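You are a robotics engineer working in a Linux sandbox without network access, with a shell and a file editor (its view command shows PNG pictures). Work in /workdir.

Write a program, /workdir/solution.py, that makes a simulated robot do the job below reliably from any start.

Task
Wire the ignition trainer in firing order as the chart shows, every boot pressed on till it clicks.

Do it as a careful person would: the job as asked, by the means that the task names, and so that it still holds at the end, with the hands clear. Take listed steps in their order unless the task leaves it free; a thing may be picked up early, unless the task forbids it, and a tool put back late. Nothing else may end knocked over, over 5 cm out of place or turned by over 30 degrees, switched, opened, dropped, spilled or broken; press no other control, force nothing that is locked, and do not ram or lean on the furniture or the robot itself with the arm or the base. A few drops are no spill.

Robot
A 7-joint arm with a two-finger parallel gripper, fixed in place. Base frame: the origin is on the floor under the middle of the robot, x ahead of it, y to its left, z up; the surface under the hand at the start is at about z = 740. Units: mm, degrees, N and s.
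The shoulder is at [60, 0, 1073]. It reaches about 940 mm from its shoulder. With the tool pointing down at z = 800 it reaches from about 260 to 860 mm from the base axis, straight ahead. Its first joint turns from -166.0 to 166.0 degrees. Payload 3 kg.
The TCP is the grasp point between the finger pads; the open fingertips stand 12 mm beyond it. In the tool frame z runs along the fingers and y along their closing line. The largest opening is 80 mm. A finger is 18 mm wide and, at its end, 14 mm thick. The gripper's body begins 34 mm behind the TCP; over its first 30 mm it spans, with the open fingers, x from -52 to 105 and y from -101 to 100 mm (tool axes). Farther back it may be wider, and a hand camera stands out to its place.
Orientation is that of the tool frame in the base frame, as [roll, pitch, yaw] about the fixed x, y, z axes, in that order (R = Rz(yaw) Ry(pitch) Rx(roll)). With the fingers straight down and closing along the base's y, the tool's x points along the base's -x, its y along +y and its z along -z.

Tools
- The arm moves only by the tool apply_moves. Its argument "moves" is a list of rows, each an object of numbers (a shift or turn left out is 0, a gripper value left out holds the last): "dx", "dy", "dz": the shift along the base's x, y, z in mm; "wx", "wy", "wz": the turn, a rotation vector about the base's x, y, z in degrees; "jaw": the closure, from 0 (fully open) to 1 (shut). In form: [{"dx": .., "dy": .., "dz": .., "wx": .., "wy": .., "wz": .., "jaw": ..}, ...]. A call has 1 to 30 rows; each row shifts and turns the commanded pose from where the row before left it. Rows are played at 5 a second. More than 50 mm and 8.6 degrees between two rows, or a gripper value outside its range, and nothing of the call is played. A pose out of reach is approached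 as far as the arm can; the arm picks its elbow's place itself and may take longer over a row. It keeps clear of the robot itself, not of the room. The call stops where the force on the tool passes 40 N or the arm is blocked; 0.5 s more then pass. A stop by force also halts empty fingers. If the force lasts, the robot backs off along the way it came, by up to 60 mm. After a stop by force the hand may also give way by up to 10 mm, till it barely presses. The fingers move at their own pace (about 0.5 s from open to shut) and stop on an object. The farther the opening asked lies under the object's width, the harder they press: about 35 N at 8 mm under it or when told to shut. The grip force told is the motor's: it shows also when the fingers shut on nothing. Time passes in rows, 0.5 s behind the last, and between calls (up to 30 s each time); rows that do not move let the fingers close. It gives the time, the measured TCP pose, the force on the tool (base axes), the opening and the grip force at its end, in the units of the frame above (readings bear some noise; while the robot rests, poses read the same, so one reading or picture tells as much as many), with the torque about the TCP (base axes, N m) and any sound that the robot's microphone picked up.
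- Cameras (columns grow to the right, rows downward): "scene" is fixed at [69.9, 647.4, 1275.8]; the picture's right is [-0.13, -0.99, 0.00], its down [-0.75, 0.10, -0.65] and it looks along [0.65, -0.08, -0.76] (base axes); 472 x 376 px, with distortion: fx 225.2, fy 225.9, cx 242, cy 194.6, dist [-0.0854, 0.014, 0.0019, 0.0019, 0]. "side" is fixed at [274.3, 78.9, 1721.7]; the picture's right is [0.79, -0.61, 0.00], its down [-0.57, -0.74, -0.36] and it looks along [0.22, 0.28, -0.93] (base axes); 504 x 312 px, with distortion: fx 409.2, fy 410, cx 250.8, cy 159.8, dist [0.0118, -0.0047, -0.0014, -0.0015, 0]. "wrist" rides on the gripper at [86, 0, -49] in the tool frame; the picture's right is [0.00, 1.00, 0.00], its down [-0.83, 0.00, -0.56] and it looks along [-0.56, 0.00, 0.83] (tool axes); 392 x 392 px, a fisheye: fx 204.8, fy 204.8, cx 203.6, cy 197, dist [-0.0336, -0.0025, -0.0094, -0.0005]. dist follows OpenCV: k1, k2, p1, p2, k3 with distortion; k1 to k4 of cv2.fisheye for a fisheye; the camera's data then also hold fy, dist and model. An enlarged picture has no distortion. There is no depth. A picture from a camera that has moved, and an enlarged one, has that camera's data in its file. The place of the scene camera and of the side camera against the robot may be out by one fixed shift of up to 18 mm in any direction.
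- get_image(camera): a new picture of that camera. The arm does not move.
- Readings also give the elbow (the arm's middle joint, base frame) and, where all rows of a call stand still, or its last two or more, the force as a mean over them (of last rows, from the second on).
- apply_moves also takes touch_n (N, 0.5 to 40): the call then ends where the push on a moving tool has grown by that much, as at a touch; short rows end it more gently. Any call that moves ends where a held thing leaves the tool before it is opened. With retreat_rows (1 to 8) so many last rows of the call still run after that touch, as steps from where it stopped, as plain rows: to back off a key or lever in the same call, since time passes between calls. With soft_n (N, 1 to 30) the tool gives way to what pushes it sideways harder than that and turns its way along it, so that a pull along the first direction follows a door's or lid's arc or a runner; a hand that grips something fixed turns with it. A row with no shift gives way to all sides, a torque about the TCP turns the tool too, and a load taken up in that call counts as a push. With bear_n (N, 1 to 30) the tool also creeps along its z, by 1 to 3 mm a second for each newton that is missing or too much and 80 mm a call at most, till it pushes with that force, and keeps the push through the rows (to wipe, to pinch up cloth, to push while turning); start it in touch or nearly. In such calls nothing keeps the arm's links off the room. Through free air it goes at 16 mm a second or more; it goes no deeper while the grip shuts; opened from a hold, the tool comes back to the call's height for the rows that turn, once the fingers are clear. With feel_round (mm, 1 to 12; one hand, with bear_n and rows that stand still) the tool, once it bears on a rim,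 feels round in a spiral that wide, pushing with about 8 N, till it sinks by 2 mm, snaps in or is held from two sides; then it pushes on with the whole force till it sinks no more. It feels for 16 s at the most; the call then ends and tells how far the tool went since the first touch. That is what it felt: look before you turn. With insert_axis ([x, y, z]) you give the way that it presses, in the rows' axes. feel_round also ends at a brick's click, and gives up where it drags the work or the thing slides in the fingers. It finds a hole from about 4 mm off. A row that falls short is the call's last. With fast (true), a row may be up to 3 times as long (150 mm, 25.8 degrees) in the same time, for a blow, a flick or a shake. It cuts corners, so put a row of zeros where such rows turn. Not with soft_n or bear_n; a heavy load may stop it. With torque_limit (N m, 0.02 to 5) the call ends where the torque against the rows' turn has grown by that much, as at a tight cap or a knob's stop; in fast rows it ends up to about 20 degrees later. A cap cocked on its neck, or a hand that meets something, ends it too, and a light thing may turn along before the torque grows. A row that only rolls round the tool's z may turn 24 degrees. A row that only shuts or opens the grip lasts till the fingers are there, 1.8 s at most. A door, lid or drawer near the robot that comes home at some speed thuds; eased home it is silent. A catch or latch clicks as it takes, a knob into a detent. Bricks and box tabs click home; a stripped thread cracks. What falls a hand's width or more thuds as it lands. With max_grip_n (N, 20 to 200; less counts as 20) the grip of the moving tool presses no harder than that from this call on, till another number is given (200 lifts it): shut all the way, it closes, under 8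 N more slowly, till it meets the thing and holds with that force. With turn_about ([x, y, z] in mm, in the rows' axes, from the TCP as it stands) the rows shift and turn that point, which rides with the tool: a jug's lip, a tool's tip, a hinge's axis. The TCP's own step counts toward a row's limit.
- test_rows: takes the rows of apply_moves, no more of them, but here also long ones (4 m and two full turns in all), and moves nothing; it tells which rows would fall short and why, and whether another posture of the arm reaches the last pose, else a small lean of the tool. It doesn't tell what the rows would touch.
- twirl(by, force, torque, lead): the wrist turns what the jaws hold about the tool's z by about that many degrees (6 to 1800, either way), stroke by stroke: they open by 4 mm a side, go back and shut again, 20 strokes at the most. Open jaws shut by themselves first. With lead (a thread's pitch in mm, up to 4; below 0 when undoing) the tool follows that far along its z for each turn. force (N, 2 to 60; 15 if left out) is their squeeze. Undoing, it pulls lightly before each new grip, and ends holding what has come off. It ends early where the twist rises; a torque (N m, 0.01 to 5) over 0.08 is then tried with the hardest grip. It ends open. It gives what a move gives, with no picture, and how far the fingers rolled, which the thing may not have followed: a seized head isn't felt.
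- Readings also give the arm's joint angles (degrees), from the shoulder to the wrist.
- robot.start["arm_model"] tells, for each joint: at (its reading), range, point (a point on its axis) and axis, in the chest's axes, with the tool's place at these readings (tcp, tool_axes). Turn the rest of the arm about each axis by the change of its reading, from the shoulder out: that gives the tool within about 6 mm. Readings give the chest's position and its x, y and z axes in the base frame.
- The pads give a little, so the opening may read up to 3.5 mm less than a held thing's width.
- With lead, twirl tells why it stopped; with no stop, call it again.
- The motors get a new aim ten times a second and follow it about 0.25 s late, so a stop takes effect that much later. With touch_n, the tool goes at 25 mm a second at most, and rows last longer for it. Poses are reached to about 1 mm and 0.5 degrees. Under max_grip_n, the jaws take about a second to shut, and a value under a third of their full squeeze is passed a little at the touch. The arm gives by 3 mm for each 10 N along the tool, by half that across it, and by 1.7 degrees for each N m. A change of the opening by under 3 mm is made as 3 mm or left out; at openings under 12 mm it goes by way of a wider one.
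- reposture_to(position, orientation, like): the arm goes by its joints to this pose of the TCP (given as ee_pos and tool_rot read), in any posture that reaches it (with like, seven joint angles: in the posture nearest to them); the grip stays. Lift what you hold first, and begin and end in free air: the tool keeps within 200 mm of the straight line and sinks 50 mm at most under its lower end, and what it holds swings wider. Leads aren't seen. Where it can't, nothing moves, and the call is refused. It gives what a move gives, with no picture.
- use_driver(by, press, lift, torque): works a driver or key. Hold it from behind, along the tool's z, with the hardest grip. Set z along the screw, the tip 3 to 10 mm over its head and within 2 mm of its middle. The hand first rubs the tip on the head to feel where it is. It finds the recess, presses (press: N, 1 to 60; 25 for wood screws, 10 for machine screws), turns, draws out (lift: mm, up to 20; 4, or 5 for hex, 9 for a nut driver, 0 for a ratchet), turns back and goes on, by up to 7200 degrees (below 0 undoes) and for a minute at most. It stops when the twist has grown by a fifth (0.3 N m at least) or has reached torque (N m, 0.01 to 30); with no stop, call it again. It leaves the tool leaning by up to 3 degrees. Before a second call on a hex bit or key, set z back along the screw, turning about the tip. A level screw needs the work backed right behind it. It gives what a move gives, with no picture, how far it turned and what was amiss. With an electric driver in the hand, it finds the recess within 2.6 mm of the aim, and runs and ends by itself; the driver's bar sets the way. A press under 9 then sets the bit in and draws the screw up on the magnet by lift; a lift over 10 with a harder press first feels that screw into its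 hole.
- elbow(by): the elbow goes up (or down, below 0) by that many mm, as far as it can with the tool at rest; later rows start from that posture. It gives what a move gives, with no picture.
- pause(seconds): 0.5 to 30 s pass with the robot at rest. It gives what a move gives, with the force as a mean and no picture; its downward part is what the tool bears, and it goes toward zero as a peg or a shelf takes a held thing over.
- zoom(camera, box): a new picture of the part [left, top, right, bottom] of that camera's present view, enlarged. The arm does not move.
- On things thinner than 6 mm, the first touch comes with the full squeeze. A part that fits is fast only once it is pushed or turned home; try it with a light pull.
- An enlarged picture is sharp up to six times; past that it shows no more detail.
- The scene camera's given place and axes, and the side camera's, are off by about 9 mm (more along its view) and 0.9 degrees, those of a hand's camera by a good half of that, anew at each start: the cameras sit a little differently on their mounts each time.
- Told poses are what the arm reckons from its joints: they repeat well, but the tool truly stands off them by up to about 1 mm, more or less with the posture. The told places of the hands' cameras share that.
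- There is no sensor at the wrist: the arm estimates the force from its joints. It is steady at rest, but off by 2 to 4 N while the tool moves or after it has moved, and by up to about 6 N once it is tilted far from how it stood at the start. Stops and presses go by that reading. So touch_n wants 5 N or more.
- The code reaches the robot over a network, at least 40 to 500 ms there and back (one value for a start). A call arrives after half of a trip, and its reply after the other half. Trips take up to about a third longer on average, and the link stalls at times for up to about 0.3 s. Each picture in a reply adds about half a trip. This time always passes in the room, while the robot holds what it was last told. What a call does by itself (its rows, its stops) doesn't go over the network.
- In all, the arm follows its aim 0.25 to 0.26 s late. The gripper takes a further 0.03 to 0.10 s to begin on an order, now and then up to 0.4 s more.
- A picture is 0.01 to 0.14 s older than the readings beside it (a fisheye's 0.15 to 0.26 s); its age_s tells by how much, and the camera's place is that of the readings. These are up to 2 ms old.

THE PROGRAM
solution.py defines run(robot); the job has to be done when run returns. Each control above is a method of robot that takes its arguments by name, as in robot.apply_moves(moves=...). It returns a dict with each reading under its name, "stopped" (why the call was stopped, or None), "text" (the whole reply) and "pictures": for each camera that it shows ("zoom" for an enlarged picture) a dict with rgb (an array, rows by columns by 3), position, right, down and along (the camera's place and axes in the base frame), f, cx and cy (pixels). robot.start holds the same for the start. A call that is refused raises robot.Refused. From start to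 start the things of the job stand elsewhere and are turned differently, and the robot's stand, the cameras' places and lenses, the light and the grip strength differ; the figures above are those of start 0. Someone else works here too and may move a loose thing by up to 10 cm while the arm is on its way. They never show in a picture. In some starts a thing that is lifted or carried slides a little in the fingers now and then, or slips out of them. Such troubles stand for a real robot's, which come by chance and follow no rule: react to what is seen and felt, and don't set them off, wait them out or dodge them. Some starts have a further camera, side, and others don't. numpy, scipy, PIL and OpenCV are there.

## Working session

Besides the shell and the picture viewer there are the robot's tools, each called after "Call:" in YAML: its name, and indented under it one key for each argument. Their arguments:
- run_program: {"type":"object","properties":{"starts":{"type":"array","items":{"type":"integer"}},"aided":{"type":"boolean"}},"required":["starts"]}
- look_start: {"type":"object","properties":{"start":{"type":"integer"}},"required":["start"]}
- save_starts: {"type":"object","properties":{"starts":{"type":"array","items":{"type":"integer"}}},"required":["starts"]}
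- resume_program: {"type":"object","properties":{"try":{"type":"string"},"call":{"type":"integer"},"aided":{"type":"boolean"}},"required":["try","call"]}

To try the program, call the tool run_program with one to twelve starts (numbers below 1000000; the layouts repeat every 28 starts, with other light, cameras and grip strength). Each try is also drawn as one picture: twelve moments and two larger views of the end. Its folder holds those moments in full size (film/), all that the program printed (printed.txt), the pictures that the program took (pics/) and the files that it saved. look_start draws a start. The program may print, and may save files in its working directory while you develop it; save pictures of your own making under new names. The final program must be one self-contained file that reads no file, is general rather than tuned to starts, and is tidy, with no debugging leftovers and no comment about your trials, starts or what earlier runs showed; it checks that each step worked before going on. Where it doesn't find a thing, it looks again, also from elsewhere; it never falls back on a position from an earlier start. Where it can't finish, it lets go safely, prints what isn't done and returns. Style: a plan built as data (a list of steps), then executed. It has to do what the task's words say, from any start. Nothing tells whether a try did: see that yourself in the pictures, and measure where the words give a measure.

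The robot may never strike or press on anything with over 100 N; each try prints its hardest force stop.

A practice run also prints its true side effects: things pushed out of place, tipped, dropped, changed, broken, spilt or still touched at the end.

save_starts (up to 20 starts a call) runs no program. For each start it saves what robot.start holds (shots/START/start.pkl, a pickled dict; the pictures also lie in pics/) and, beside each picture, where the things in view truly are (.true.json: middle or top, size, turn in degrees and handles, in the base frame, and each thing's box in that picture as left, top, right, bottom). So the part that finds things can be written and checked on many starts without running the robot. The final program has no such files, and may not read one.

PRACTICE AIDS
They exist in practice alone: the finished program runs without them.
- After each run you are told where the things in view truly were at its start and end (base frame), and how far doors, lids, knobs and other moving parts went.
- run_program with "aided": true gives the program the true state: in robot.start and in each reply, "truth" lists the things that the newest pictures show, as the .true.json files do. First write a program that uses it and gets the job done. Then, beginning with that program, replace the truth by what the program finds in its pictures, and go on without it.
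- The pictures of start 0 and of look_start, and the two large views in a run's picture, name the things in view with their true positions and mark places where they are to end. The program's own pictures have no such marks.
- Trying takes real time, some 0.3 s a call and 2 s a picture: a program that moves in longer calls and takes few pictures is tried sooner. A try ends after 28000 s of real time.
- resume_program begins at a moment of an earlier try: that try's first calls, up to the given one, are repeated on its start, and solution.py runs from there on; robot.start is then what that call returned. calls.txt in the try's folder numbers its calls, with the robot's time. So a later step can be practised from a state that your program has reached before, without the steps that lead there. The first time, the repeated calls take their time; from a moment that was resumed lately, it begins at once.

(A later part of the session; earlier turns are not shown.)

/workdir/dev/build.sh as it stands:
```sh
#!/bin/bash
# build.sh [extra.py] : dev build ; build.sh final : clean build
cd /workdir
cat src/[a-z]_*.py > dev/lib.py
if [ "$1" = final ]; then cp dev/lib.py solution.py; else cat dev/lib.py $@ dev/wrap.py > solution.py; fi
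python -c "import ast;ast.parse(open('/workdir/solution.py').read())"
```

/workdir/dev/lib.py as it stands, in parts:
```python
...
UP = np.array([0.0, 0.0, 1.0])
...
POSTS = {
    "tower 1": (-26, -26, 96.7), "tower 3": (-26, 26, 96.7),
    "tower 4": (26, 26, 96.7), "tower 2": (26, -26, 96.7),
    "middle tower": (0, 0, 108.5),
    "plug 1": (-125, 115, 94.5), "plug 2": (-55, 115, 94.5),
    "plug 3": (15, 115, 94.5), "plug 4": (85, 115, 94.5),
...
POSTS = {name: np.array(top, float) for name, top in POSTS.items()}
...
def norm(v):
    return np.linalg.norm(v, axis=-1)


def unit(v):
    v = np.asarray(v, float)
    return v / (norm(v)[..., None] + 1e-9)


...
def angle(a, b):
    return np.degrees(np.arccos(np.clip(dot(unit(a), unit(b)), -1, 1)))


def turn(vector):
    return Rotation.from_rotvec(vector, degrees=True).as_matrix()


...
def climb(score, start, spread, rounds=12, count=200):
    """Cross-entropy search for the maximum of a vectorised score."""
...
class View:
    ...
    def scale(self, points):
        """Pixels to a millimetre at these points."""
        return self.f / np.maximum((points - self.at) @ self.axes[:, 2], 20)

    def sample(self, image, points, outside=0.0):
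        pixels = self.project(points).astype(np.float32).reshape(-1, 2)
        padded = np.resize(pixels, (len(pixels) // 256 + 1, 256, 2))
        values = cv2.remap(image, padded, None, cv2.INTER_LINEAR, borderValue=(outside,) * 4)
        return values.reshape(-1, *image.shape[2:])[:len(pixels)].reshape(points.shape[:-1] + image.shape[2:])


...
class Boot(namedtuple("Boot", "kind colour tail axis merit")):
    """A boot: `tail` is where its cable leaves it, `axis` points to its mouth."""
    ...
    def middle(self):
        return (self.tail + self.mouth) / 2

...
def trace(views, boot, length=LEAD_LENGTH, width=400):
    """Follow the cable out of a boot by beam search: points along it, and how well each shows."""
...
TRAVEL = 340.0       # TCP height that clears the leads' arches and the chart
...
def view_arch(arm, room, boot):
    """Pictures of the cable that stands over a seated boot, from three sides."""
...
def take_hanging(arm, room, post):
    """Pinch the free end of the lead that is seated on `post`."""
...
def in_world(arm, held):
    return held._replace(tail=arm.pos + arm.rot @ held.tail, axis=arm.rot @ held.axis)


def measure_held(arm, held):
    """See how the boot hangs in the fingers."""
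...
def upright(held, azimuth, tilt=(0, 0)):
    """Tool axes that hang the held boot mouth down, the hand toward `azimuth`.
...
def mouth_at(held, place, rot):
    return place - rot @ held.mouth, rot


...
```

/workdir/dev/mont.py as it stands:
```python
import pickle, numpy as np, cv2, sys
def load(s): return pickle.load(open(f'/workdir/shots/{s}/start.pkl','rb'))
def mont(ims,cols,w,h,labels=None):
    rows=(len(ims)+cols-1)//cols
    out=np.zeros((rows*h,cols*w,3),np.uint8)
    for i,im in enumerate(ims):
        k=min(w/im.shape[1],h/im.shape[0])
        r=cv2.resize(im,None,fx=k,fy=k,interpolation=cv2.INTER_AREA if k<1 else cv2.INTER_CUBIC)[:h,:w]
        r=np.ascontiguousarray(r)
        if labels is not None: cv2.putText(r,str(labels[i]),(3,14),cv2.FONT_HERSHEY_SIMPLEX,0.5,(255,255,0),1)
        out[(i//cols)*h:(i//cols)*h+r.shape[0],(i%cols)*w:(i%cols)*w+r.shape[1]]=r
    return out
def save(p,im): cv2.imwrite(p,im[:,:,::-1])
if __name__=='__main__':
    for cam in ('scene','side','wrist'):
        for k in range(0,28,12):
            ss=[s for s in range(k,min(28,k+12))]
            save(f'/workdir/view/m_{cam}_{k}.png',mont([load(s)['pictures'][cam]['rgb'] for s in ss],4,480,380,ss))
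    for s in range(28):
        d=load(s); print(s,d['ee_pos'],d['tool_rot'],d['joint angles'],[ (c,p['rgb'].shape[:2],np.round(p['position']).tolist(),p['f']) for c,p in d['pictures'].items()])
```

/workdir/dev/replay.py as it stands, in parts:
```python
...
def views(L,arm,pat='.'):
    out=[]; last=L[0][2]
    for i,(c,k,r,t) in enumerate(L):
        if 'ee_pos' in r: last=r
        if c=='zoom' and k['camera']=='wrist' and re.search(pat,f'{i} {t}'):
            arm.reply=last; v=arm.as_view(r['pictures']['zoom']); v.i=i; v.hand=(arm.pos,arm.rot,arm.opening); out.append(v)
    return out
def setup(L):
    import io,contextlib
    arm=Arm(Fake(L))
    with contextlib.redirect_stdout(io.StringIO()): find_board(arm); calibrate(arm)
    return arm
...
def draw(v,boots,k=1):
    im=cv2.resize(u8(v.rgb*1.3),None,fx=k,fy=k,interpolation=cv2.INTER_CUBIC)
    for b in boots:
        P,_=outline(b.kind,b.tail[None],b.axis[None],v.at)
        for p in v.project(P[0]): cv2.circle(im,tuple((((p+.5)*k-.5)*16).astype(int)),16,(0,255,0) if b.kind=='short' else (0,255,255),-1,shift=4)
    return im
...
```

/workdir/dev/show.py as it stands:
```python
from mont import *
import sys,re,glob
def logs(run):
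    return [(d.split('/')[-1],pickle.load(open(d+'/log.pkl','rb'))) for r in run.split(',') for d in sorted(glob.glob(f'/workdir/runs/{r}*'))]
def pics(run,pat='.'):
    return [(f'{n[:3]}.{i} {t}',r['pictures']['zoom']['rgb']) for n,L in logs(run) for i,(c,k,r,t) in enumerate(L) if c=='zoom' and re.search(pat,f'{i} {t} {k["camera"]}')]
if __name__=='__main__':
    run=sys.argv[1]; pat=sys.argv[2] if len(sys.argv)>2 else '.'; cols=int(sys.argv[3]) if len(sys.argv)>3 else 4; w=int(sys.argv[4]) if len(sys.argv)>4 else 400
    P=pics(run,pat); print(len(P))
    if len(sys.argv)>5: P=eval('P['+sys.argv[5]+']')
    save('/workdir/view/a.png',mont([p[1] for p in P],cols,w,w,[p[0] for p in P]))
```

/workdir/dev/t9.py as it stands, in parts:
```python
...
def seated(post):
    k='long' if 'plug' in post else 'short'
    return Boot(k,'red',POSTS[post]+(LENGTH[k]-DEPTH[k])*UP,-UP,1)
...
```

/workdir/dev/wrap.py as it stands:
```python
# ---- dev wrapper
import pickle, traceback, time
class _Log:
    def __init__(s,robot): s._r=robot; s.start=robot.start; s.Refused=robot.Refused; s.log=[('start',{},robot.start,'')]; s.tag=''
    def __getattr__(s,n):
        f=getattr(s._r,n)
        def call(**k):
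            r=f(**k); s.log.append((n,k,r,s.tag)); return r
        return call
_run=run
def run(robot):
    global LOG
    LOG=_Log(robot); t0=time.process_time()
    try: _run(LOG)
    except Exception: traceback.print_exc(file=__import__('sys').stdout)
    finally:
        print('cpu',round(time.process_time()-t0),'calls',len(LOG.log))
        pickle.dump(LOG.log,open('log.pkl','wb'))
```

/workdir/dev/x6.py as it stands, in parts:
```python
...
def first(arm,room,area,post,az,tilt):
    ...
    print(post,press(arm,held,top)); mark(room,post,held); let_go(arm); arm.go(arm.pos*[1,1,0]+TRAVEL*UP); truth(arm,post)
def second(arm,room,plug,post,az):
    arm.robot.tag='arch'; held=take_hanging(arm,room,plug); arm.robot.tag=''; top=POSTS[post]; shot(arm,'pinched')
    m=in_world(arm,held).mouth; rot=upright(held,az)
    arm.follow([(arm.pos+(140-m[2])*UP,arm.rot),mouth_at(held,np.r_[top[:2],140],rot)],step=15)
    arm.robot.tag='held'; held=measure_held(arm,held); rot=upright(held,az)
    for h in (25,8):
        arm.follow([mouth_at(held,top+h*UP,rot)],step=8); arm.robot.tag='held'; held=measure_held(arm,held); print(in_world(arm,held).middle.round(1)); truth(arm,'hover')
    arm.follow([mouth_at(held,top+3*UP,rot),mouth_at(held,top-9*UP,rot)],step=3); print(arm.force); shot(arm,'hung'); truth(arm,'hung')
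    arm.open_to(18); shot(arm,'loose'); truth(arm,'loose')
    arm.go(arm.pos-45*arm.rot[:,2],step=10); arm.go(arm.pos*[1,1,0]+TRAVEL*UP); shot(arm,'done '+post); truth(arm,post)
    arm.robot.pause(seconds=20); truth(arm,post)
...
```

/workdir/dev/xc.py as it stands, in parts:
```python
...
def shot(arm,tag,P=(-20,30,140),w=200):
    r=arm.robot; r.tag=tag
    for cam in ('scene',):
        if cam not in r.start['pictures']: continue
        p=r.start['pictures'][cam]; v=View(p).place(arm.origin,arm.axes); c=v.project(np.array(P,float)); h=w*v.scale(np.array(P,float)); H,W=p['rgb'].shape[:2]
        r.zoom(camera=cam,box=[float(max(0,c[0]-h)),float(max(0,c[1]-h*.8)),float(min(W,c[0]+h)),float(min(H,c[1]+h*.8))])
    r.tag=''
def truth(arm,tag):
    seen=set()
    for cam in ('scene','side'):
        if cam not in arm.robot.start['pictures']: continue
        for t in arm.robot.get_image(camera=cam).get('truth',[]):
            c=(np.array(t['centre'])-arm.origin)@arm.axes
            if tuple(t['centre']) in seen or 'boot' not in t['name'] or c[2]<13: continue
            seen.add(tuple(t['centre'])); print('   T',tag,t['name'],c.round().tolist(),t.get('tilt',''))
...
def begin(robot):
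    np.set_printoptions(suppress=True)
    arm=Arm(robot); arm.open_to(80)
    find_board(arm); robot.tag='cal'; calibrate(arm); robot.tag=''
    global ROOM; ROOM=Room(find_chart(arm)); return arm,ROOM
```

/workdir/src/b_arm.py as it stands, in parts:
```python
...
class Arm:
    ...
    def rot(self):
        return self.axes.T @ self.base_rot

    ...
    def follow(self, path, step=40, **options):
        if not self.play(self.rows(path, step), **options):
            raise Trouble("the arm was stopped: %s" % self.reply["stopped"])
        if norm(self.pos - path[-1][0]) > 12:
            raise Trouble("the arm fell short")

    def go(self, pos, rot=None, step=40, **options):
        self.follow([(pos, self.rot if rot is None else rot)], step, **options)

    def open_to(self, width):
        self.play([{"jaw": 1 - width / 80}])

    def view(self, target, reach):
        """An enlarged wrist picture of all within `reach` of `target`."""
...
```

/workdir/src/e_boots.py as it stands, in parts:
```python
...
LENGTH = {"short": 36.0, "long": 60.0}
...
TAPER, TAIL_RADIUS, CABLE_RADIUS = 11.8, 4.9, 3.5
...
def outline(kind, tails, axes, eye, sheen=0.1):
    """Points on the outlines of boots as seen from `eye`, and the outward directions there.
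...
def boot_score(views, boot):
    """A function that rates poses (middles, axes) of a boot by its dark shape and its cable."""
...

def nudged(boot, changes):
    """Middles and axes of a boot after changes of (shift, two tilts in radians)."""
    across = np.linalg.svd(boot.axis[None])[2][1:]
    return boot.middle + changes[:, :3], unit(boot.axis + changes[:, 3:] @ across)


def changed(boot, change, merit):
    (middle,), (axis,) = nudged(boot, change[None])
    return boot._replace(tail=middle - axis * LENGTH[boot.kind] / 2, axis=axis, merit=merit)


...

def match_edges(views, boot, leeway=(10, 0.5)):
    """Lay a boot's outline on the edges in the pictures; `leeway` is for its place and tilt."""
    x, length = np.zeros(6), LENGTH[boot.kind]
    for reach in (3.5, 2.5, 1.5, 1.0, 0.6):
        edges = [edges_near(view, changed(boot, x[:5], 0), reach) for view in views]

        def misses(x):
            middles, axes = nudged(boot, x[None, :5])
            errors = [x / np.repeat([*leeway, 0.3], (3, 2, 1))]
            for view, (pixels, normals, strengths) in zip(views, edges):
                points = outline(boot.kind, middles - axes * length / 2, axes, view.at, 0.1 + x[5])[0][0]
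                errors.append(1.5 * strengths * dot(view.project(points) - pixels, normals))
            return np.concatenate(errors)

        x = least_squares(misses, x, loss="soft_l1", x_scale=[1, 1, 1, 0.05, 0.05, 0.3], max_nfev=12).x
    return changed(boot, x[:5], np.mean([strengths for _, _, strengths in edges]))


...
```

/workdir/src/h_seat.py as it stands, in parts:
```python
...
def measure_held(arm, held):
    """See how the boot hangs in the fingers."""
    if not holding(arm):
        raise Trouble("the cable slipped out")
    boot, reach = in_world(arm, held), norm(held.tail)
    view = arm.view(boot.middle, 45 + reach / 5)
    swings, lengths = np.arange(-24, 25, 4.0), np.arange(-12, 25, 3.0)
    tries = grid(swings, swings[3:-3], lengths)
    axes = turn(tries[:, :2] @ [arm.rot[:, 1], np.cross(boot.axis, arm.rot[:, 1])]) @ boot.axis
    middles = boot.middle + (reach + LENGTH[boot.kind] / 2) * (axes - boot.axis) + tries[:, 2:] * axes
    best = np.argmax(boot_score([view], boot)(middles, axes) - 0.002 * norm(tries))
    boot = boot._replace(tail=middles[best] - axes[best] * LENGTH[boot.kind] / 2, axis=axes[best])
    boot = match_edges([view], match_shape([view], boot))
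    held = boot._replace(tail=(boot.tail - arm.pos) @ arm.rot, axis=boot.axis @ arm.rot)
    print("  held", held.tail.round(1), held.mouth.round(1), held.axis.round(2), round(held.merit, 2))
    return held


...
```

Call:
run_program:
  starts: [0]
  aided: true

```text
start 0: the program ran to its end; ended at 166 s after 115 calls; force stops 0; side effects: none; picture: runs/025_start0/film.png
truly, at the start (base frame, mm): plug lead middle [172.0, 555.0, 745.0]; long boot middle [251.0, 469.0, 749.0], turned 66.0 degrees; short boot middle [281.0, 548.0, 751.0], turned -151.0 degrees; plug lead middle [622.0, 78.0, 745.0]; long boot middle [514.0, 123.0, 749.0], turned -157.0 degrees; short boot middle [578.0, 178.0, 751.0], turned 53.0 degrees; plug lead middle [257.0, 671.0, 745.0]; long boot middle [345.0, 593.0, 749.0], turned 72.0 degrees; short boot middle [366.0, 675.0, 751.0], turned -145.0 degrees; plug lead middle [736.0, 163.0, 745.0]; long boot middle [623.0, 195.0, 749.0], turned -150.0 degrees; short boot middle [680.0, 257.0, 751.0], turned 60.0 degrees; coil lead middle [349.0, 378.0, 804.0]; short boot middle [415.0, 250.0, 751.0], turned -144.0 degrees
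truly, at the end (base frame, mm): plug lead middle [430.0, 480.0, 934.0]; long boot middle [457.0, 534.0, 841.0], turned 131.0 degrees; short boot middle [462.0, 500.0, 856.0], turned 119.0 degrees; plug lead middle [622.0, 78.0, 745.0]; long boot middle [514.0, 123.0, 749.0], turned -157.0 degrees; short boot middle [578.0, 178.0, 751.0], turned 53.0 degrees; plug lead middle [257.0, 671.0, 745.0]; long boot middle [345.0, 593.0, 749.0], turned 72.0 degrees; short boot middle [366.0, 675.0, 751.0], turned -145.0 degrees; plug lead middle [736.0, 163.0, 745.0]; long boot middle [623.0, 195.0, 749.0], turned -150.0 degrees; short boot middle [680.0, 257.0, 751.0], turned 60.0 degrees; coil lead middle [350.0, 380.0, 804.0]; short boot middle [414.0, 250.0, 751.0], turned -143.0 degrees; chart middle [703.0, 590.0, 873.0], turned -47.0 degrees
board [420. 450.   6.] 464.29018332873204 371.0607221656208 314.11833936233523 0.42247291847511576
calibrated 24 0.43037847839354926 [ 3.5  -1.7  -3.01 -0.33  0.12  0.26] [464.8 366.6 740.3] -45.03709473311376
chart [  8. 223.  -2.] 0.788872614821663
  seen short [-289.  148.   10.] [0.91 0.42 0.01] 0.7
  seen long [-246.   75.    8.] [0.91 0.41 0.02] 0.69
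  seen long [-225.  -80.    8.] [0.95 0.32 0.04] 0.67
  seen short [-259.   -3.   10.] [0.95 0.29 0.07] 0.66
  grasp [-268.  -94.   16.] side [0. 0. 1.] y [ 0.32 -0.95  0.  ] 16.0 45 (11, 96) 13
  close [-224.2  -79.8    8.8] [ 0.95  0.33 -0.01] 0.61
  grasp [-268.  -95.   16.] side [0. 0. 1.] y [ 0.33 -0.95  0.  ] 16.0 45 (11, 96) 13
  pinched 5.7 [-0.1 -0.1 -0.6] [-0.9 -0.9  2.7]
  held [ 5.9  0.4 16.7] [55.5 -1.4 50.5] [ 0.83 -0.03  0.56] 0.74
  held [ 6.5 -0.1 16.2] [55.  -1.9 51.4] [ 0.81 -0.03  0.59] 0.73
    11.0 [ 1.2 -2.5  2.1] 5.7 
    13.1 [ 1.1 -2.3  4.2] 5.7 
    14.9 [ 0.6 -2.3  7.6] 5.7 
    17.1 [ 0.9 -2.   9.4] 5.7 
    19.7 [ 0.9 -1.2  9. ] 5.7 
    21.2 [ 1.1 -1.4 12.1] 5.7 
    22.1 [ 0.9 -1.7 15. ] 5.7 
    23.3 [ 1.7 -2.3 20.6] 5.7 
    26.8 [ 1.7 -2.5 20.8] 5.7 snap
plug 1 True
   T plug 1 long boot [-125.0, 115.0, 101.0] 1
   T plug 1 short boot [-125.0, 58.0, 46.0] 19
  arch [-127.   51.   64.] 269 0.9 [0.8 0.8 0.8 0.8 0.8 0.7]
  grasp [-124.   13.  161.] side [ 1.    0.02 -0.03] y [-0.01 -0.78 -0.62] 104.0 45 (12, 4) 92
  pinched 5.7 [-1.2 -0.1  0.5] [ 2.6 -1.   2.3]
  held [79.2  9.1 70.3] [107.1   9.1  93. ] [ 0.78 -0.    0.63] 0.46
  held [81.1  6.7 48. ] [106.4   4.3  73.5] [ 0.7  -0.07  0.71] 0.45
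[ -7.8 -28.5 155. ]
   T hover long boot [-124.0, 113.0, 101.0] 4
   T hover short boot [-22.0, -27.0, 143.0] 2
  held [78.3 11.7 66.1] [108.3   8.5  85.8] [ 0.83 -0.09  0.54] 0.44
[-37.2 -26.9 114.6]
   T hover long boot [-124.0, 113.0, 101.0] 4
   T hover short boot [-38.0, -27.0, 113.0] 9
[ 0.14178757 -0.56559375  6.6       ]
   T hung long boot [-124.0, 113.0, 101.0] 4
   T hung short boot [-43.0, -27.0, 110.0] 26
   T loose long boot [-124.0, 113.0, 101.0] 3
   T loose short boot [-104.0, 101.0, 105.0] 50
   T loose short boot [-94.0, 103.0, 123.0] 49
   T tower 1 long boot [-124.0, 113.0, 101.0] 3
   T tower 1 short boot [-96.0, 92.0, 116.0] 42
   T tower 1 long boot [-124.0, 113.0, 101.0] 3
   T tower 1 short boot [-96.0, 92.0, 116.0] 42
cpu 10 calls 116
```

```bash
cd /workdir/dev; python show.py 025 'pinched|held|hung|loose|done' 4 400
```

```text
7
```

View /workdir/view/a.png

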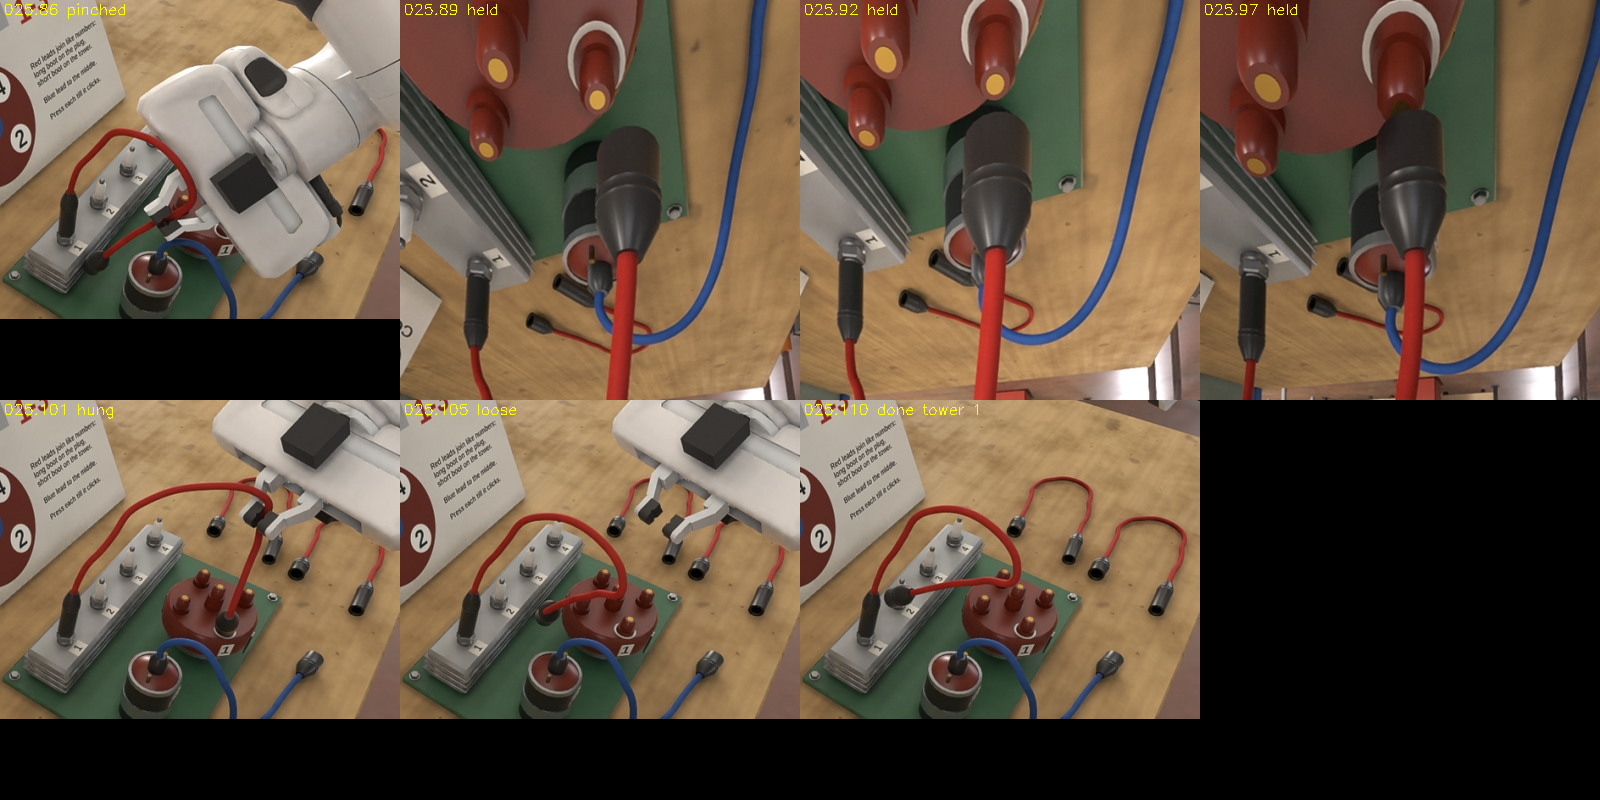

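```bash
cd /workdir; python - <<'E'
p='dev/x6.py'; s=open(p).read()
s=s[:s.index('def second')]+'''def arch(arm,room,plug):
    arm.robot.tag='arch'; V=view_arch(arm,room,room.seated[plug]); arm.robot.tag=''; c,sh=trace(V,room.seated[plug]); print('  ARCH',c[::8].round().astype(int).tolist(),c[-1].round(),sh.mean().round(2))
def second(arm,room,plug,post,az):
    arm.robot.tag='arch'; held=take_hanging(arm,room,plug); arm.robot.tag=''; top=POSTS[post]; shot(arm,'pinched')
    m=in_world(arm,held).mouth; rot=upright(held,az)
    arm.follow([(arm.pos+(140-m[2])*UP,arm.rot),mouth_at(held,np.r_[top[:2],140],rot)],step=15)
    arm.robot.tag='held'; held=measure_held(arm,held); rot=upright(held,az)
    for h in (25,12,6):
        arm.follow([mouth_at(held,top+h*UP,rot)],step=8); arm.robot.tag='held'; held=measure_held(arm,held); print(in_world(arm,held).middle.round(1)); truth(arm,'hover')
    arm.follow([mouth_at(held,top+3*UP,rot),mouth_at(held,top-7*UP,rot)],step=3); print(arm.force); shot(arm,'hung'); truth(arm,'hung')
    arm.open_to(14); shot(arm,'loose'); truth(arm,'loose')
    arm.open_to(30); shot(arm,'loose'); truth(arm,'loose')
    arm.go(arm.pos-45*arm.rot[:,2],step=10); arm.go(arm.pos*[1,1,0]+TRAVEL*UP); shot(arm,'done '+post); truth(arm,post)
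    arch(arm,room,plug)
def run(robot):
    arm,room=begin(robot)
    first(arm,room,(-280,50,0),'plug 1',375,(9,9)); arch(arm,room,'plug 1')
    second(arm,room,'plug 1','tower 1',390)
'''
open(p,'w').write(s)
E
sed -i "s/if tuple(t\['centre'\]) in seen or 'boot' not in t\['name'\] or c\[2\]<13: continue/if tuple(t['centre']) in seen or 'boot' not in t['name'] or c[2]<13 or ('long' in t['name'] and abs(c[1]-115)<3 and c[2]<103 and tag[:4]!='plug'): continue/" dev/xc.py
dev/build.sh dev/xc.py dev/x6.py
```

```text
(no output)
```

Call:
run_program:
  starts: [0]
  aided: true

```text
start 0: the program ran to its end; ended at 172 s after 141 calls; force stops 0; side effects: none; picture: runs/026_start0/film.png
truly, at the start (base frame, mm): plug lead middle [172.0, 555.0, 745.0]; long boot middle [251.0, 469.0, 749.0], turned 66.0 degrees; short boot middle [281.0, 548.0, 751.0], turned -151.0 degrees; plug lead middle [622.0, 78.0, 745.0]; long boot middle [514.0, 123.0, 749.0], turned -157.0 degrees; short boot middle [578.0, 178.0, 751.0], turned 53.0 degrees; plug lead middle [257.0, 671.0, 745.0]; long boot middle [345.0, 593.0, 749.0], turned 72.0 degrees; short boot middle [366.0, 675.0, 751.0], turned -145.0 degrees; plug lead middle [736.0, 163.0, 745.0]; long boot middle [623.0, 195.0, 749.0], turned -150.0 degrees; short boot middle [680.0, 257.0, 751.0], turned 60.0 degrees; coil lead middle [349.0, 378.0, 804.0]; short boot middle [415.0, 250.0, 751.0], turned -144.0 degrees
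truly, at the end (base frame, mm): plug lead middle [419.0, 479.0, 917.0]; long boot middle [457.0, 534.0, 840.0], turned 132.0 degrees; short boot middle [434.0, 495.0, 812.0], turned 132.0 degrees; plug lead middle [622.0, 78.0, 745.0]; long boot middle [514.0, 123.0, 749.0], turned -157.0 degrees; short boot middle [578.0, 178.0, 751.0], turned 53.0 degrees; plug lead middle [257.0, 671.0, 745.0]; long boot middle [345.0, 593.0, 749.0], turned 72.0 degrees; short boot middle [366.0, 675.0, 751.0], turned -145.0 degrees; plug lead middle [736.0, 163.0, 745.0]; long boot middle [623.0, 195.0, 749.0], turned -150.0 degrees; short boot middle [680.0, 257.0, 751.0], turned 60.0 degrees; coil lead middle [351.0, 385.0, 804.0]; short boot middle [411.0, 254.0, 751.0], turned -148.0 degrees; chart middle [703.0, 590.0, 873.0], turned -47.0 degrees
366.6 740.1] -45.05334664269842
chart [  6. 224.  -2.] 0.7973141963649097
  seen short [-289.  148.   10.] [0.92 0.4  0.05] 0.7
  seen long [-246.   75.    8.] [0.91 0.41 0.02] 0.69
  seen long [-225.  -80.    8.] [0.95 0.32 0.03] 0.67
  seen short [-259.   -3.   10.] [0.95 0.3  0.02] 0.66
  grasp [-268.  -94.   16.] side [0. 0. 1.] y [ 0.32 -0.95  0.  ] 16.0 45 (11, 96) 13
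  close [-224.1  -79.9    8.4] [ 0.95  0.32 -0.  ] 0.61
  grasp [-268.  -95.   16.] side [0. 0. 1.] y [ 0.32 -0.95  0.  ] 16.0 45 (11, 96) 13
  pinched 5.4 [-0.1 -0.2  0.3] [-0.1 -0.3  1.5]
  held [ 4.9  0.5 18.1] [55.1 -1.3 50.9] [ 0.84 -0.03  0.55] 0.75
  held [ 5.8  0.3 17. ] [55.1 -1.4 51.2] [ 0.82 -0.03  0.57] 0.73
    10.5 [ 1.1 -3.5  2.7] 5.4 
    12.9 [ 1.1 -3.4  4.9] 5.4 
    14.8 [ 1.2 -2.9  7.7] 5.4 
    16.6 [ 0.9 -2.8  9.3] 5.4 
    19.0 [ 0.6 -2.2  9.8] 5.4 
    20.6 [ 1.4 -2.6 13.3] 5.4 
    21.5 [ 0.5 -2.3 16.4] 5.4 
    22.9 [ 0.9 -2.3 19.8] 5.4 
    26.1 [ 1.6 -2.9 21.3] 5.4 snap
plug 1 True
   T plug 1 long boot [-124.0, 114.0, 101.0] 0
   T plug 1 short boot [-123.0, 57.0, 45.0] 19
  ARCH [[-125, 115, 129], [-121, 112, 160], [-118, 101, 190], [-118, 88, 219], [-117, 61, 235], [-118, 30, 231], [-120, 6, 210], [-122, 2, 180], [-121, 16, 151], [-119, 29, 122], [-122, 40, 92]] [-124.   50.   66.] 0.9
  arch [-125.   50.   65.] 272 0.9 [0.8 0.8 0.8 0.8 0.8 0.8]
  grasp [-120.   14.  153.] side [ 1.   -0.02  0.03] y [ 0.01 -0.78 -0.62] 96.0 45 (13, 3) 90
  pinched 6.0 [ 1.4 -0.7 -1.4] [ 5.3 -2.7  2.7]
  held [60.5 -9.5 78.2] [ 86.4 -14.  102.7] [ 0.72 -0.13  0.68] 0.67
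  held [ 60.9 -10.7  77. ] [ 86.8 -16.3 101.3] [ 0.72 -0.16  0.68] 0.71
[-25.5 -22.4 140.7]
   T hover short boot [-25.0, -22.0, 142.0] 2
  held [ 61.4 -11.1  75.6] [ 87.2 -16.8 100. ] [ 0.72 -0.16  0.68] 0.68
[-25.1 -25.2 127.4]
   T hover short boot [-24.0, -25.0, 128.0] 2
  held [ 62.  -11.1  74.3] [ 87.4 -17.   99.1] [ 0.71 -0.16  0.69] 0.67
[-24.9 -25.4 121.4]
   T hover short boot [-25.0, -26.0, 121.0] 1
[ 0.99060743 -0.70618476  5.9       ]
   T hung short boot [-27.0, -26.0, 110.0] 4
   T loose short boot [-26.0, -27.0, 110.0] 3
   T loose short boot [-27.0, -26.0, 110.0] 5
   T tower 1 short boot [-54.0, 61.0, 92.0] 41
   T tower 1 short boot [-92.0, 80.0, 83.0] 36
  ARCH [[-124, 114, 128], [-119, 109, 159], [-113, 97, 188], [-111, 84, 217], [-106, 59, 235], [-105, 28, 235], [-110, 2, 218], [-112, -13, 190], [-114, -4, 161], [-111, 18, 139], [-111, 39, 114]] [-115.   55.   91.] 0.9
cpu 10 calls 142
```

```bash
cd /workdir/dev; python show.py 026 'pinched|held|hung|loose|done' 4 400
```

```text
9
```

View /workdir/view/a.png

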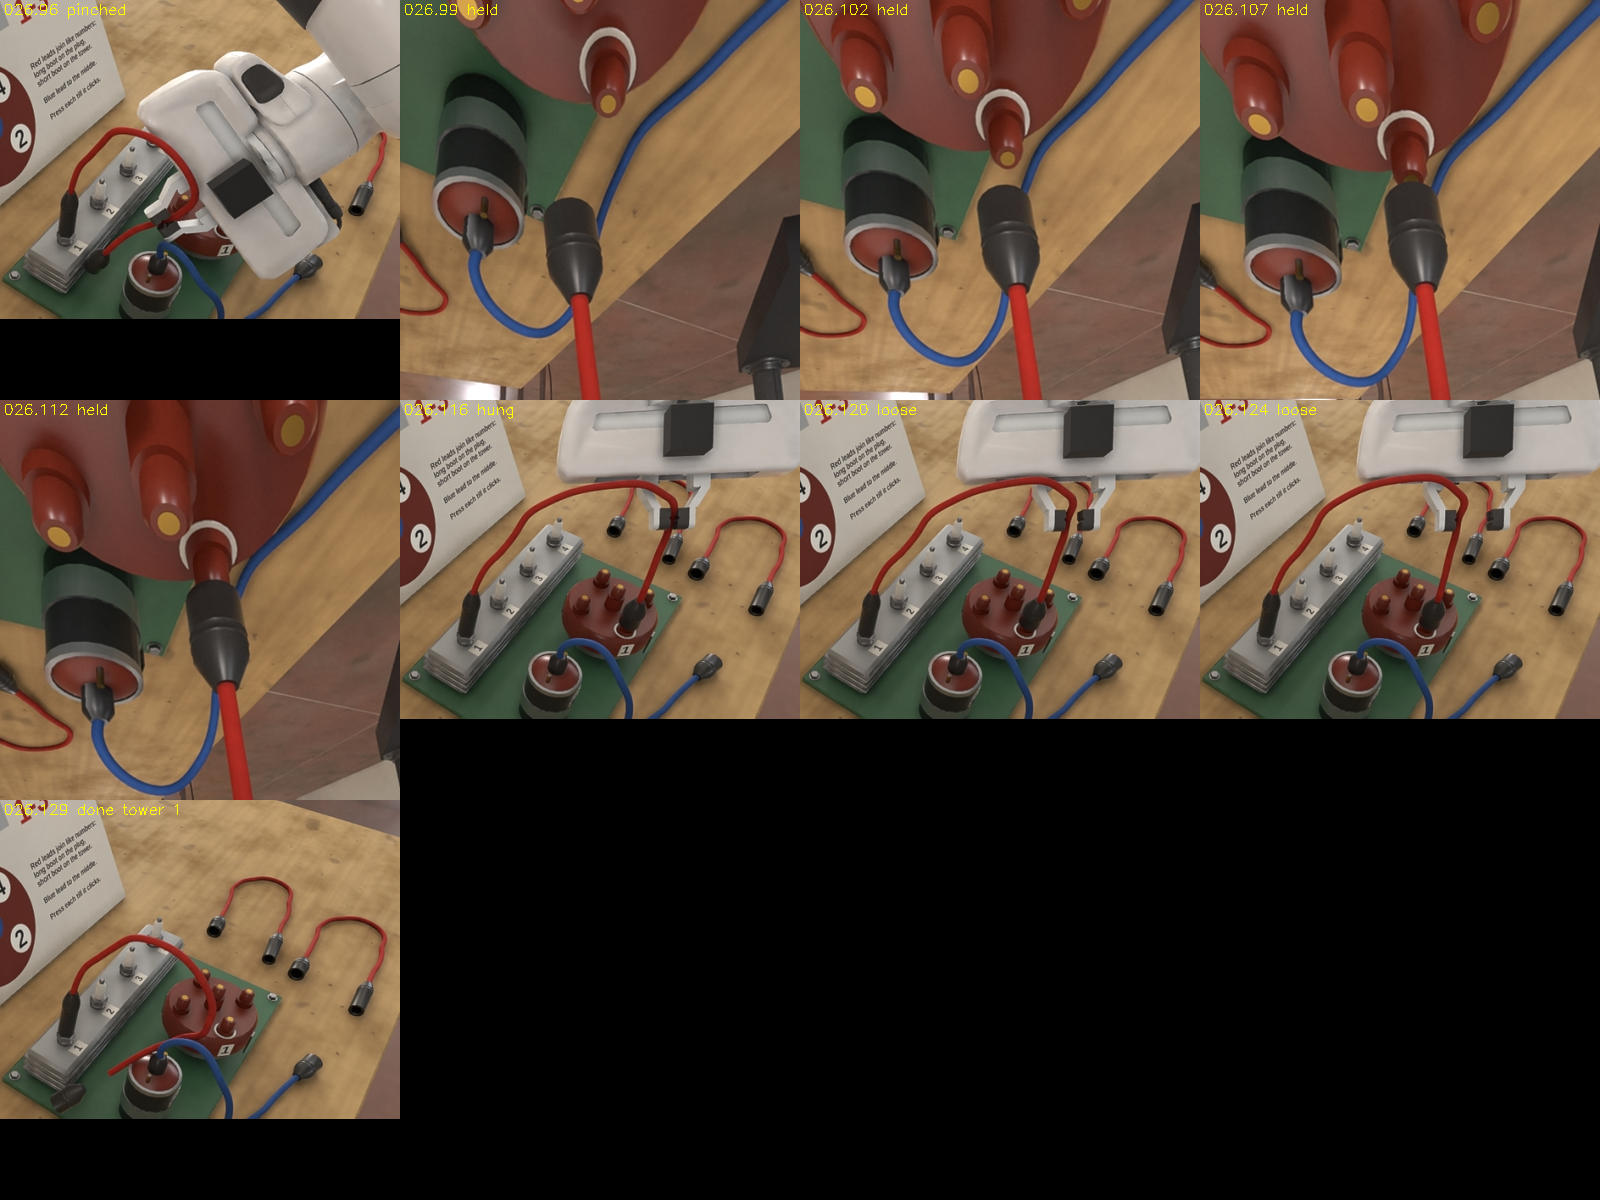

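```bash
cd /workdir/dev; cat t3.py; cat > t11.py <<'E'
from replay import *
import io,contextlib,time
ims=[]
for run,reach in (('024',88),('025',104),('026',96)):
    n,L=logs(run)[0]; arm=setup(L)
    for v in views(L,arm,'held'):
        pos,rot,op=v.hand
        class A: pass
        a=A(); a.pos,a.rot,a.opening=pos,rot,op; a.view=lambda *x:v
        ax=turn([0,45,0])@UP; t0=time.time()
        with contextlib.redirect_stdout(io.StringIO()): h=measure_held(a,Boot('short','red',reach*ax,ax,0))
        b=in_world(a,h); T=None
        for c,k,r,t in L[v.i+1:v.i+3]:
            for x in r.get('truth',[]) if c=='get_image' else []:
                p=(np.array(x['centre'])-arm.origin)@arm.axes
                if 'short' in x['name'] and p[2]>90: T=p
        print(run,v.i,h.tail.round(1),round(norm(h.tail)),h.axis,round(h.merit,2),b.middle.round(1),None if T is None else (b.middle-T).round(1),round(time.time()-t0,1))
        ims.append(draw(v,[b]))
save('/workdir/view/a.png',mont(ims,5,392,392))
E
python t11.py
```

```text
from replay import *
cases=[]
for run in sys.argv[1].split(','):
  for n,L in logs(run):
    arm=setup(L); V=views(L,arm)
    for v in V:
        if v.hand[2]>9: continue
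        T=[t for t in L[v.i][2].get('truth',[]) if 'boot' in t['name']]
        t=min(T,key=lambda t:norm((np.array(t['centre'])-arm.origin)@arm.axes-v.hand[0]))
        cases.append((v,t,(np.array(t['centre'])-arm.origin)@arm.axes))
def fit(v,t,c):
    kind=t['name'][:-5]; pos,rot,_=v.hand; ax=rot@unit([.7,0,.7])
    b=Boot(kind,'red',pos+ax*16,ax,0)
    return match_edges([v],match_shape([v],b))
ims=[]
for v,t,c in cases:
    b=fit(v,t,c); print('   ',v.i,b.kind,((b.middle-c)@v.axes).round(1),angle(b.axis,-UP).round(1),t['tilt'],round(b.merit,3)); ims.append(draw(v,[b],1))
save('/workdir/view/a.png',mont(ims,4,400,400))
024 92 [48.4 -6.6 73.6] 88 [ 0.59 -0.12  0.8 ] 0.62 [-48.9 -14.5 162.2] None 0.1
024 95 [50.8 -7.  60.3] 79 [ 0.51 -0.17  0.84] 0.45 [-19.3 -23.9 135.1] None 0.1
025 89 [79.2  9.1 70.2] 106 [ 0.77 -0.    0.63] 0.46 [-23.3 -37.3 152.8] None 0.1
025 92 [81.1  6.7 48.4] 95 [ 0.71 -0.06  0.71] 0.45 [ -8.  -28.4 154.8] [14.  -1.2 12.1] 0.1
025 97 [74.8 13.2 98. ] 124 [0.63 0.18 0.75] 0.43 [-69.6 -21.7  97.9] [-31.2   4.8 -14.8] 0.1
026 99 [60.5 -9.5 78.1] 99 [ 0.72 -0.13  0.68] 0.67 [-44.3 -20.9 156.5] None 0.1
026 102 [ 61.  -10.6  76.7] 99 [ 0.72 -0.16  0.68] 0.71 [-25.4 -22.3 140.9] [-0.4 -0.7 -1. ] 0.1
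026 107 [ 61.4 -11.1  75.5] 98 [ 0.72 -0.16  0.68] 0.68 [-25.  -25.2 127.4] [-0.8 -0.1 -0.5] 0.1
026 112 [ 62.  -11.1  74.2] 97 [ 0.71 -0.16  0.69] 0.67 [-24.9 -25.4 121.3] [-0.   0.4  0.5] 0.1
```

View /workdir/view/a.png

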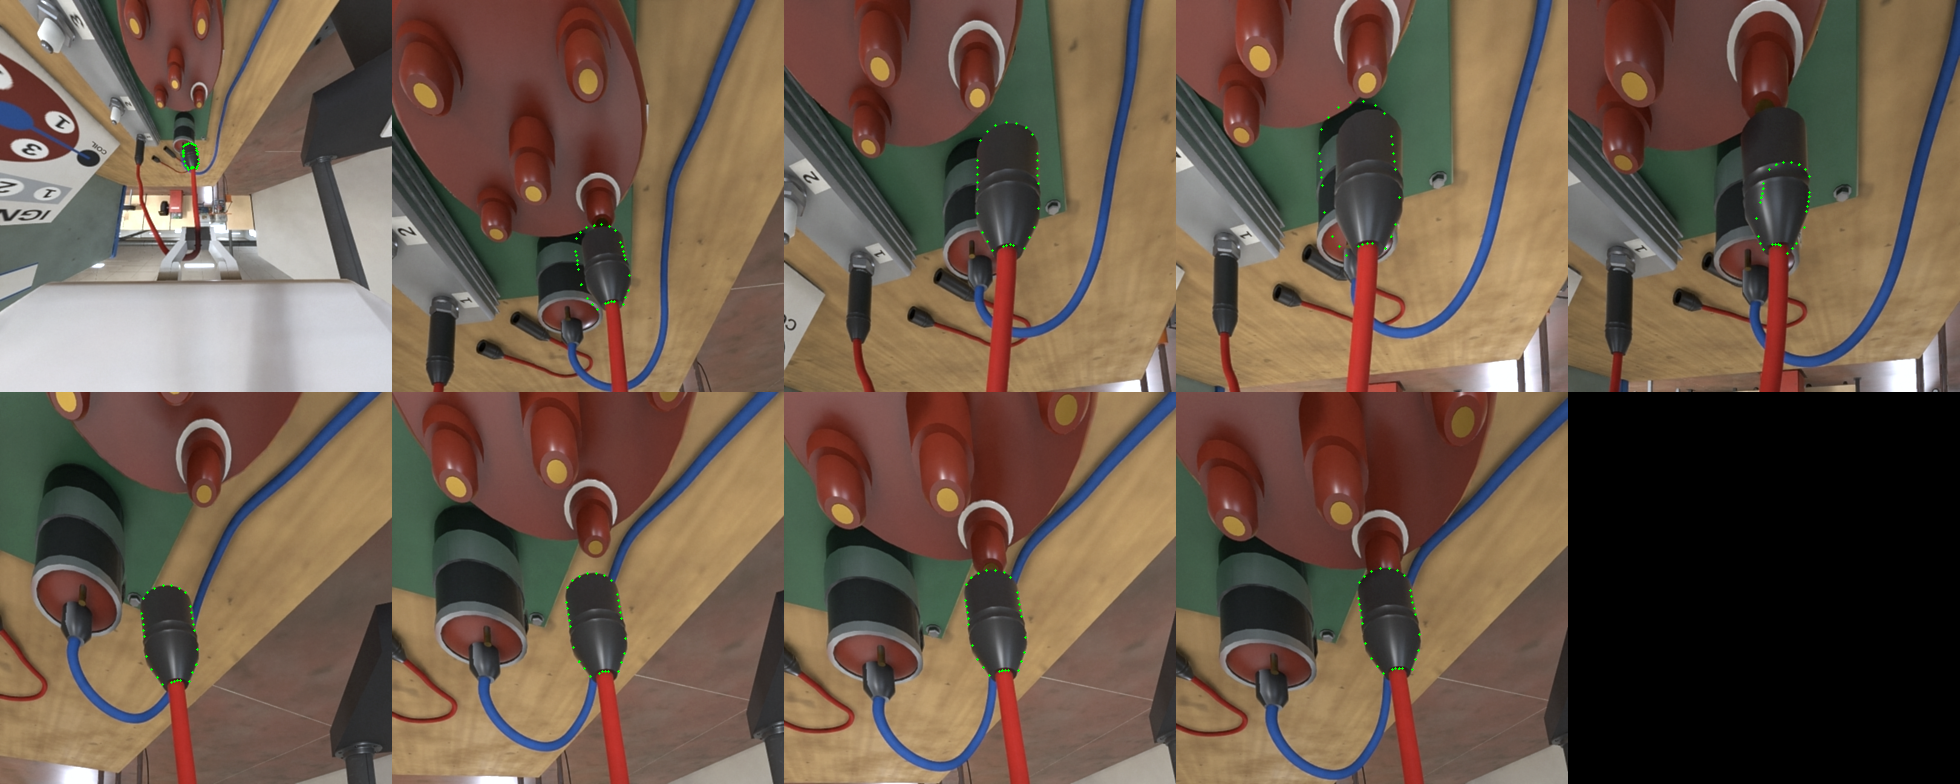

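```bash
cd /workdir; python - <<'E'
p='src/e_boots.py'; s=open(p).read()
s=s.replace('''def nudged(boot, changes):''','''def edge_score(view, boot):
    """A function that rates poses of a boot by the edges along its outline and its cable's."""
    pixel = 1 / view.scale(boot.middle)

    def strength(points, outward, filling):
        inner, outer = (view.sample(view.smooth, points + way * pixel * outward, np.nan) for way in (-1, 1))
        step, inside = norm(inner - outer), view.sample(filling, points - 3 * pixel * outward)
        return np.nan_to_num(step / (step + 20) * (0.2 + 0.8 * inside)).mean(1)

    def score(middles, axes):
        tails = middles - axes * LENGTH[boot.kind] / 2
        sides = unit(np.cross(axes, tails - view.at))[:, None] * np.repeat([[1], [-1]], 3, 0)
        flanks = tails[:, None] - np.tile([[2], [5], [8]], (2, 1)) * axes[:, None] + CABLE_RADIUS * sides
        return (0.8 * strength(*outline(boot.kind, tails, axes, view.at), view.rubber)
                + 0.2 * strength(flanks, sides, view.cable[boot.colour]))

    return score


def nudged(boot, changes):''')
open(p,'w').write(s)
p='src/h_seat.py'; s=open(p).read()
old=s[s.index("    best = np.argmax(boot_score([view], boot)"):s.index("    held = boot._replace(tail=(boot.tail - arm.pos)")]
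new='''    rough = boot_score([view], boot)(middles, axes) - 0.002 * norm(tries)

    # One picture tells distance poorly, so the best guess at each distance is refined.
    order, score, fits = np.argsort(-rough), edge_score(view, boot), []
    for i in order[np.sort(np.unique(norm(middles - view.at)[order] // 4, return_index=True)[1])[:12]]:
        guess = boot._replace(tail=middles[i] - axes[i] * LENGTH[boot.kind] / 2, axis=axes[i])
        fits.append(changed(guess, *climb(lambda x: score(*nudged(guess, x)), np.zeros(5), [2, 2, 2, 0.1, 0.1])))
    best = max(fits, key=lambda fit: fit.merit)
    boot = match_edges([view], best, reaches=(1.0, 0.6))._replace(merit=best.merit)
'''
s=s.replace(old,new); open(p,'w').write(s)
p='src/e_boots.py'; s=open(p).read()
s=s.replace("def match_edges(views, boot, leeway=(10, 0.5)):","def match_edges(views, boot, leeway=(10, 0.5), reaches=(3.5, 2.5, 1.5, 1.0, 0.6)):").replace("for reach in (3.5, 2.5, 1.5, 1.0, 0.6):","for reach in reaches:")
open(p,'w').write(s)
E
dev/build.sh dev/xc.py dev/x6.py; cd dev; python t11.py
cat > t12.py <<'E'
# in-hand fit vs truth for short reach, aided runs
from replay import *
import io,contextlib,time
for run in sys.argv[1].split(','):
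  for n,L in logs(run):
    arm=setup(L)
    for v in views(L,arm):
        pos,rot,op=v.hand
        if op>9: continue
        T=[t for t in L[v.i][2].get('truth',[]) if 'boot' in t['name']]
        if not T: continue
        t=min(T,key=lambda t:norm((np.array(t['centre'])-arm.origin)@arm.axes-pos)); c=(np.array(t['centre'])-arm.origin)@arm.axes
        kind=t['name'][:-5]
        if norm(c-pos)>LENGTH[kind]/2+35: continue
        class A: pass
        a=A(); a.pos,a.rot,a.opening=pos,rot,op; a.view=lambda *x:v
        ax=turn([0,45,0])@UP
        with contextlib.redirect_stdout(io.StringIO()): h=measure_held(a,Boot(kind,'red',16*ax,ax,0))
        b=in_world(a,h); print(n,v.i,kind,h.tail.round(1),((b.middle-c)@v.axes).round(1),angle(b.axis,-UP).round(1),t['tilt'],round(b.merit,2))
E
python t12.py 019,020,021,022,025
```

```text
024 92 [49.5 -6.7 70.7] 87 [ 0.57 -0.12  0.82] 0.62 [-46.7 -14.5 163.6] None 0.4
024 95 [47.3 -7.2 72.1] 87 [ 0.58 -0.13  0.8 ] 0.5 [-27.6 -25.2 127.5] None 0.4
025 89 [78.7  9.1 71.8] 107 [0.8  0.01 0.6 ] 0.53 [-24.2 -37.1 152. ] None 0.4
025 92 [80.4  9.7 69.8] 107 [ 0.81 -0.02  0.59] 0.56 [-22.7 -27.1 141.7] [-0.7  0.2 -1. ] 0.4
025 97 [78.1 11.6 69.3] 105 [ 0.86 -0.07  0.5 ] 0.55 [-38.8 -26.6 112.9] [-0.5 -0.1  0.2] 0.5
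026 99 [60.6 -9.4 77.6] 99 [ 0.72 -0.12  0.69] 0.64 [-44.  -20.8 156.8] None 0.4
026 102 [ 60.8 -10.7  77.4] 99 [ 0.72 -0.16  0.67] 0.66 [-25.7 -22.5 140.5] [-0.8 -1.  -1.4] 0.4
026 107 [ 61.4 -11.1  75.7] 98 [ 0.72 -0.16  0.68] 0.64 [-25.1 -25.2 127.3] [-0.9 -0.2 -0.5] 0.4
026 112 [ 61.7 -11.2  74.8] 98 [ 0.72 -0.16  0.68] 0.64 [-25.2 -25.5 121.2] [-0.3  0.3  0.3] 0.4
019_start0 52 short [ 5.2 -0.4 15.7] [ 0.5 -0.  -0.2] 7.8 7 0.63
019_start0 55 short [ 5.4  0.5 15.4] [ 0.4 -0.1  1. ] 7.8 8 0.62
021_start0 55 long [ 5.6  0.4 16.5] [ 0.5 -0.7  0.5] 6.9 8 0.54
021_start0 67 long [ 4.9  0.6 16.7] [ 0.2 -0.1  0.4] 8.7 9 0.62
021_start0 79 long [ 4.8  0.2 16.9] [ 0.1 -0.2  0.6] 16.6 17 0.61
021_start0 91 long [ 5.3  0.3 16.7] [ 0.1 -0.1  0.3] 8.4 9 0.6
021_start0 111 long [ 5.3  0.1 16.4] [ 0.7 -0.1  0.2] 9.3 10 0.6
021_start0 116 long [ 5.   0.5 16.6] [ 0.2 -0.3  0.4] 9.5 10 0.59
022_start0 53 long [ 8.  -0.5 15.1] [-0.8 -0.2 -0.1] 14.6 15 0.64
022_start0 58 long [ 8.2 -0.  15.4] [0.4 0.1 0.5] 14.5 15 0.64
025_start0 51 long [ 5.9  0.5 16.7] [ 0.4 -0.1  0.2] 10.9 11 0.64
025_start0 54 long [ 6.4 -0.1 16.3] [ 0.1 -0.6  1. ] 10.7 11 0.62
```

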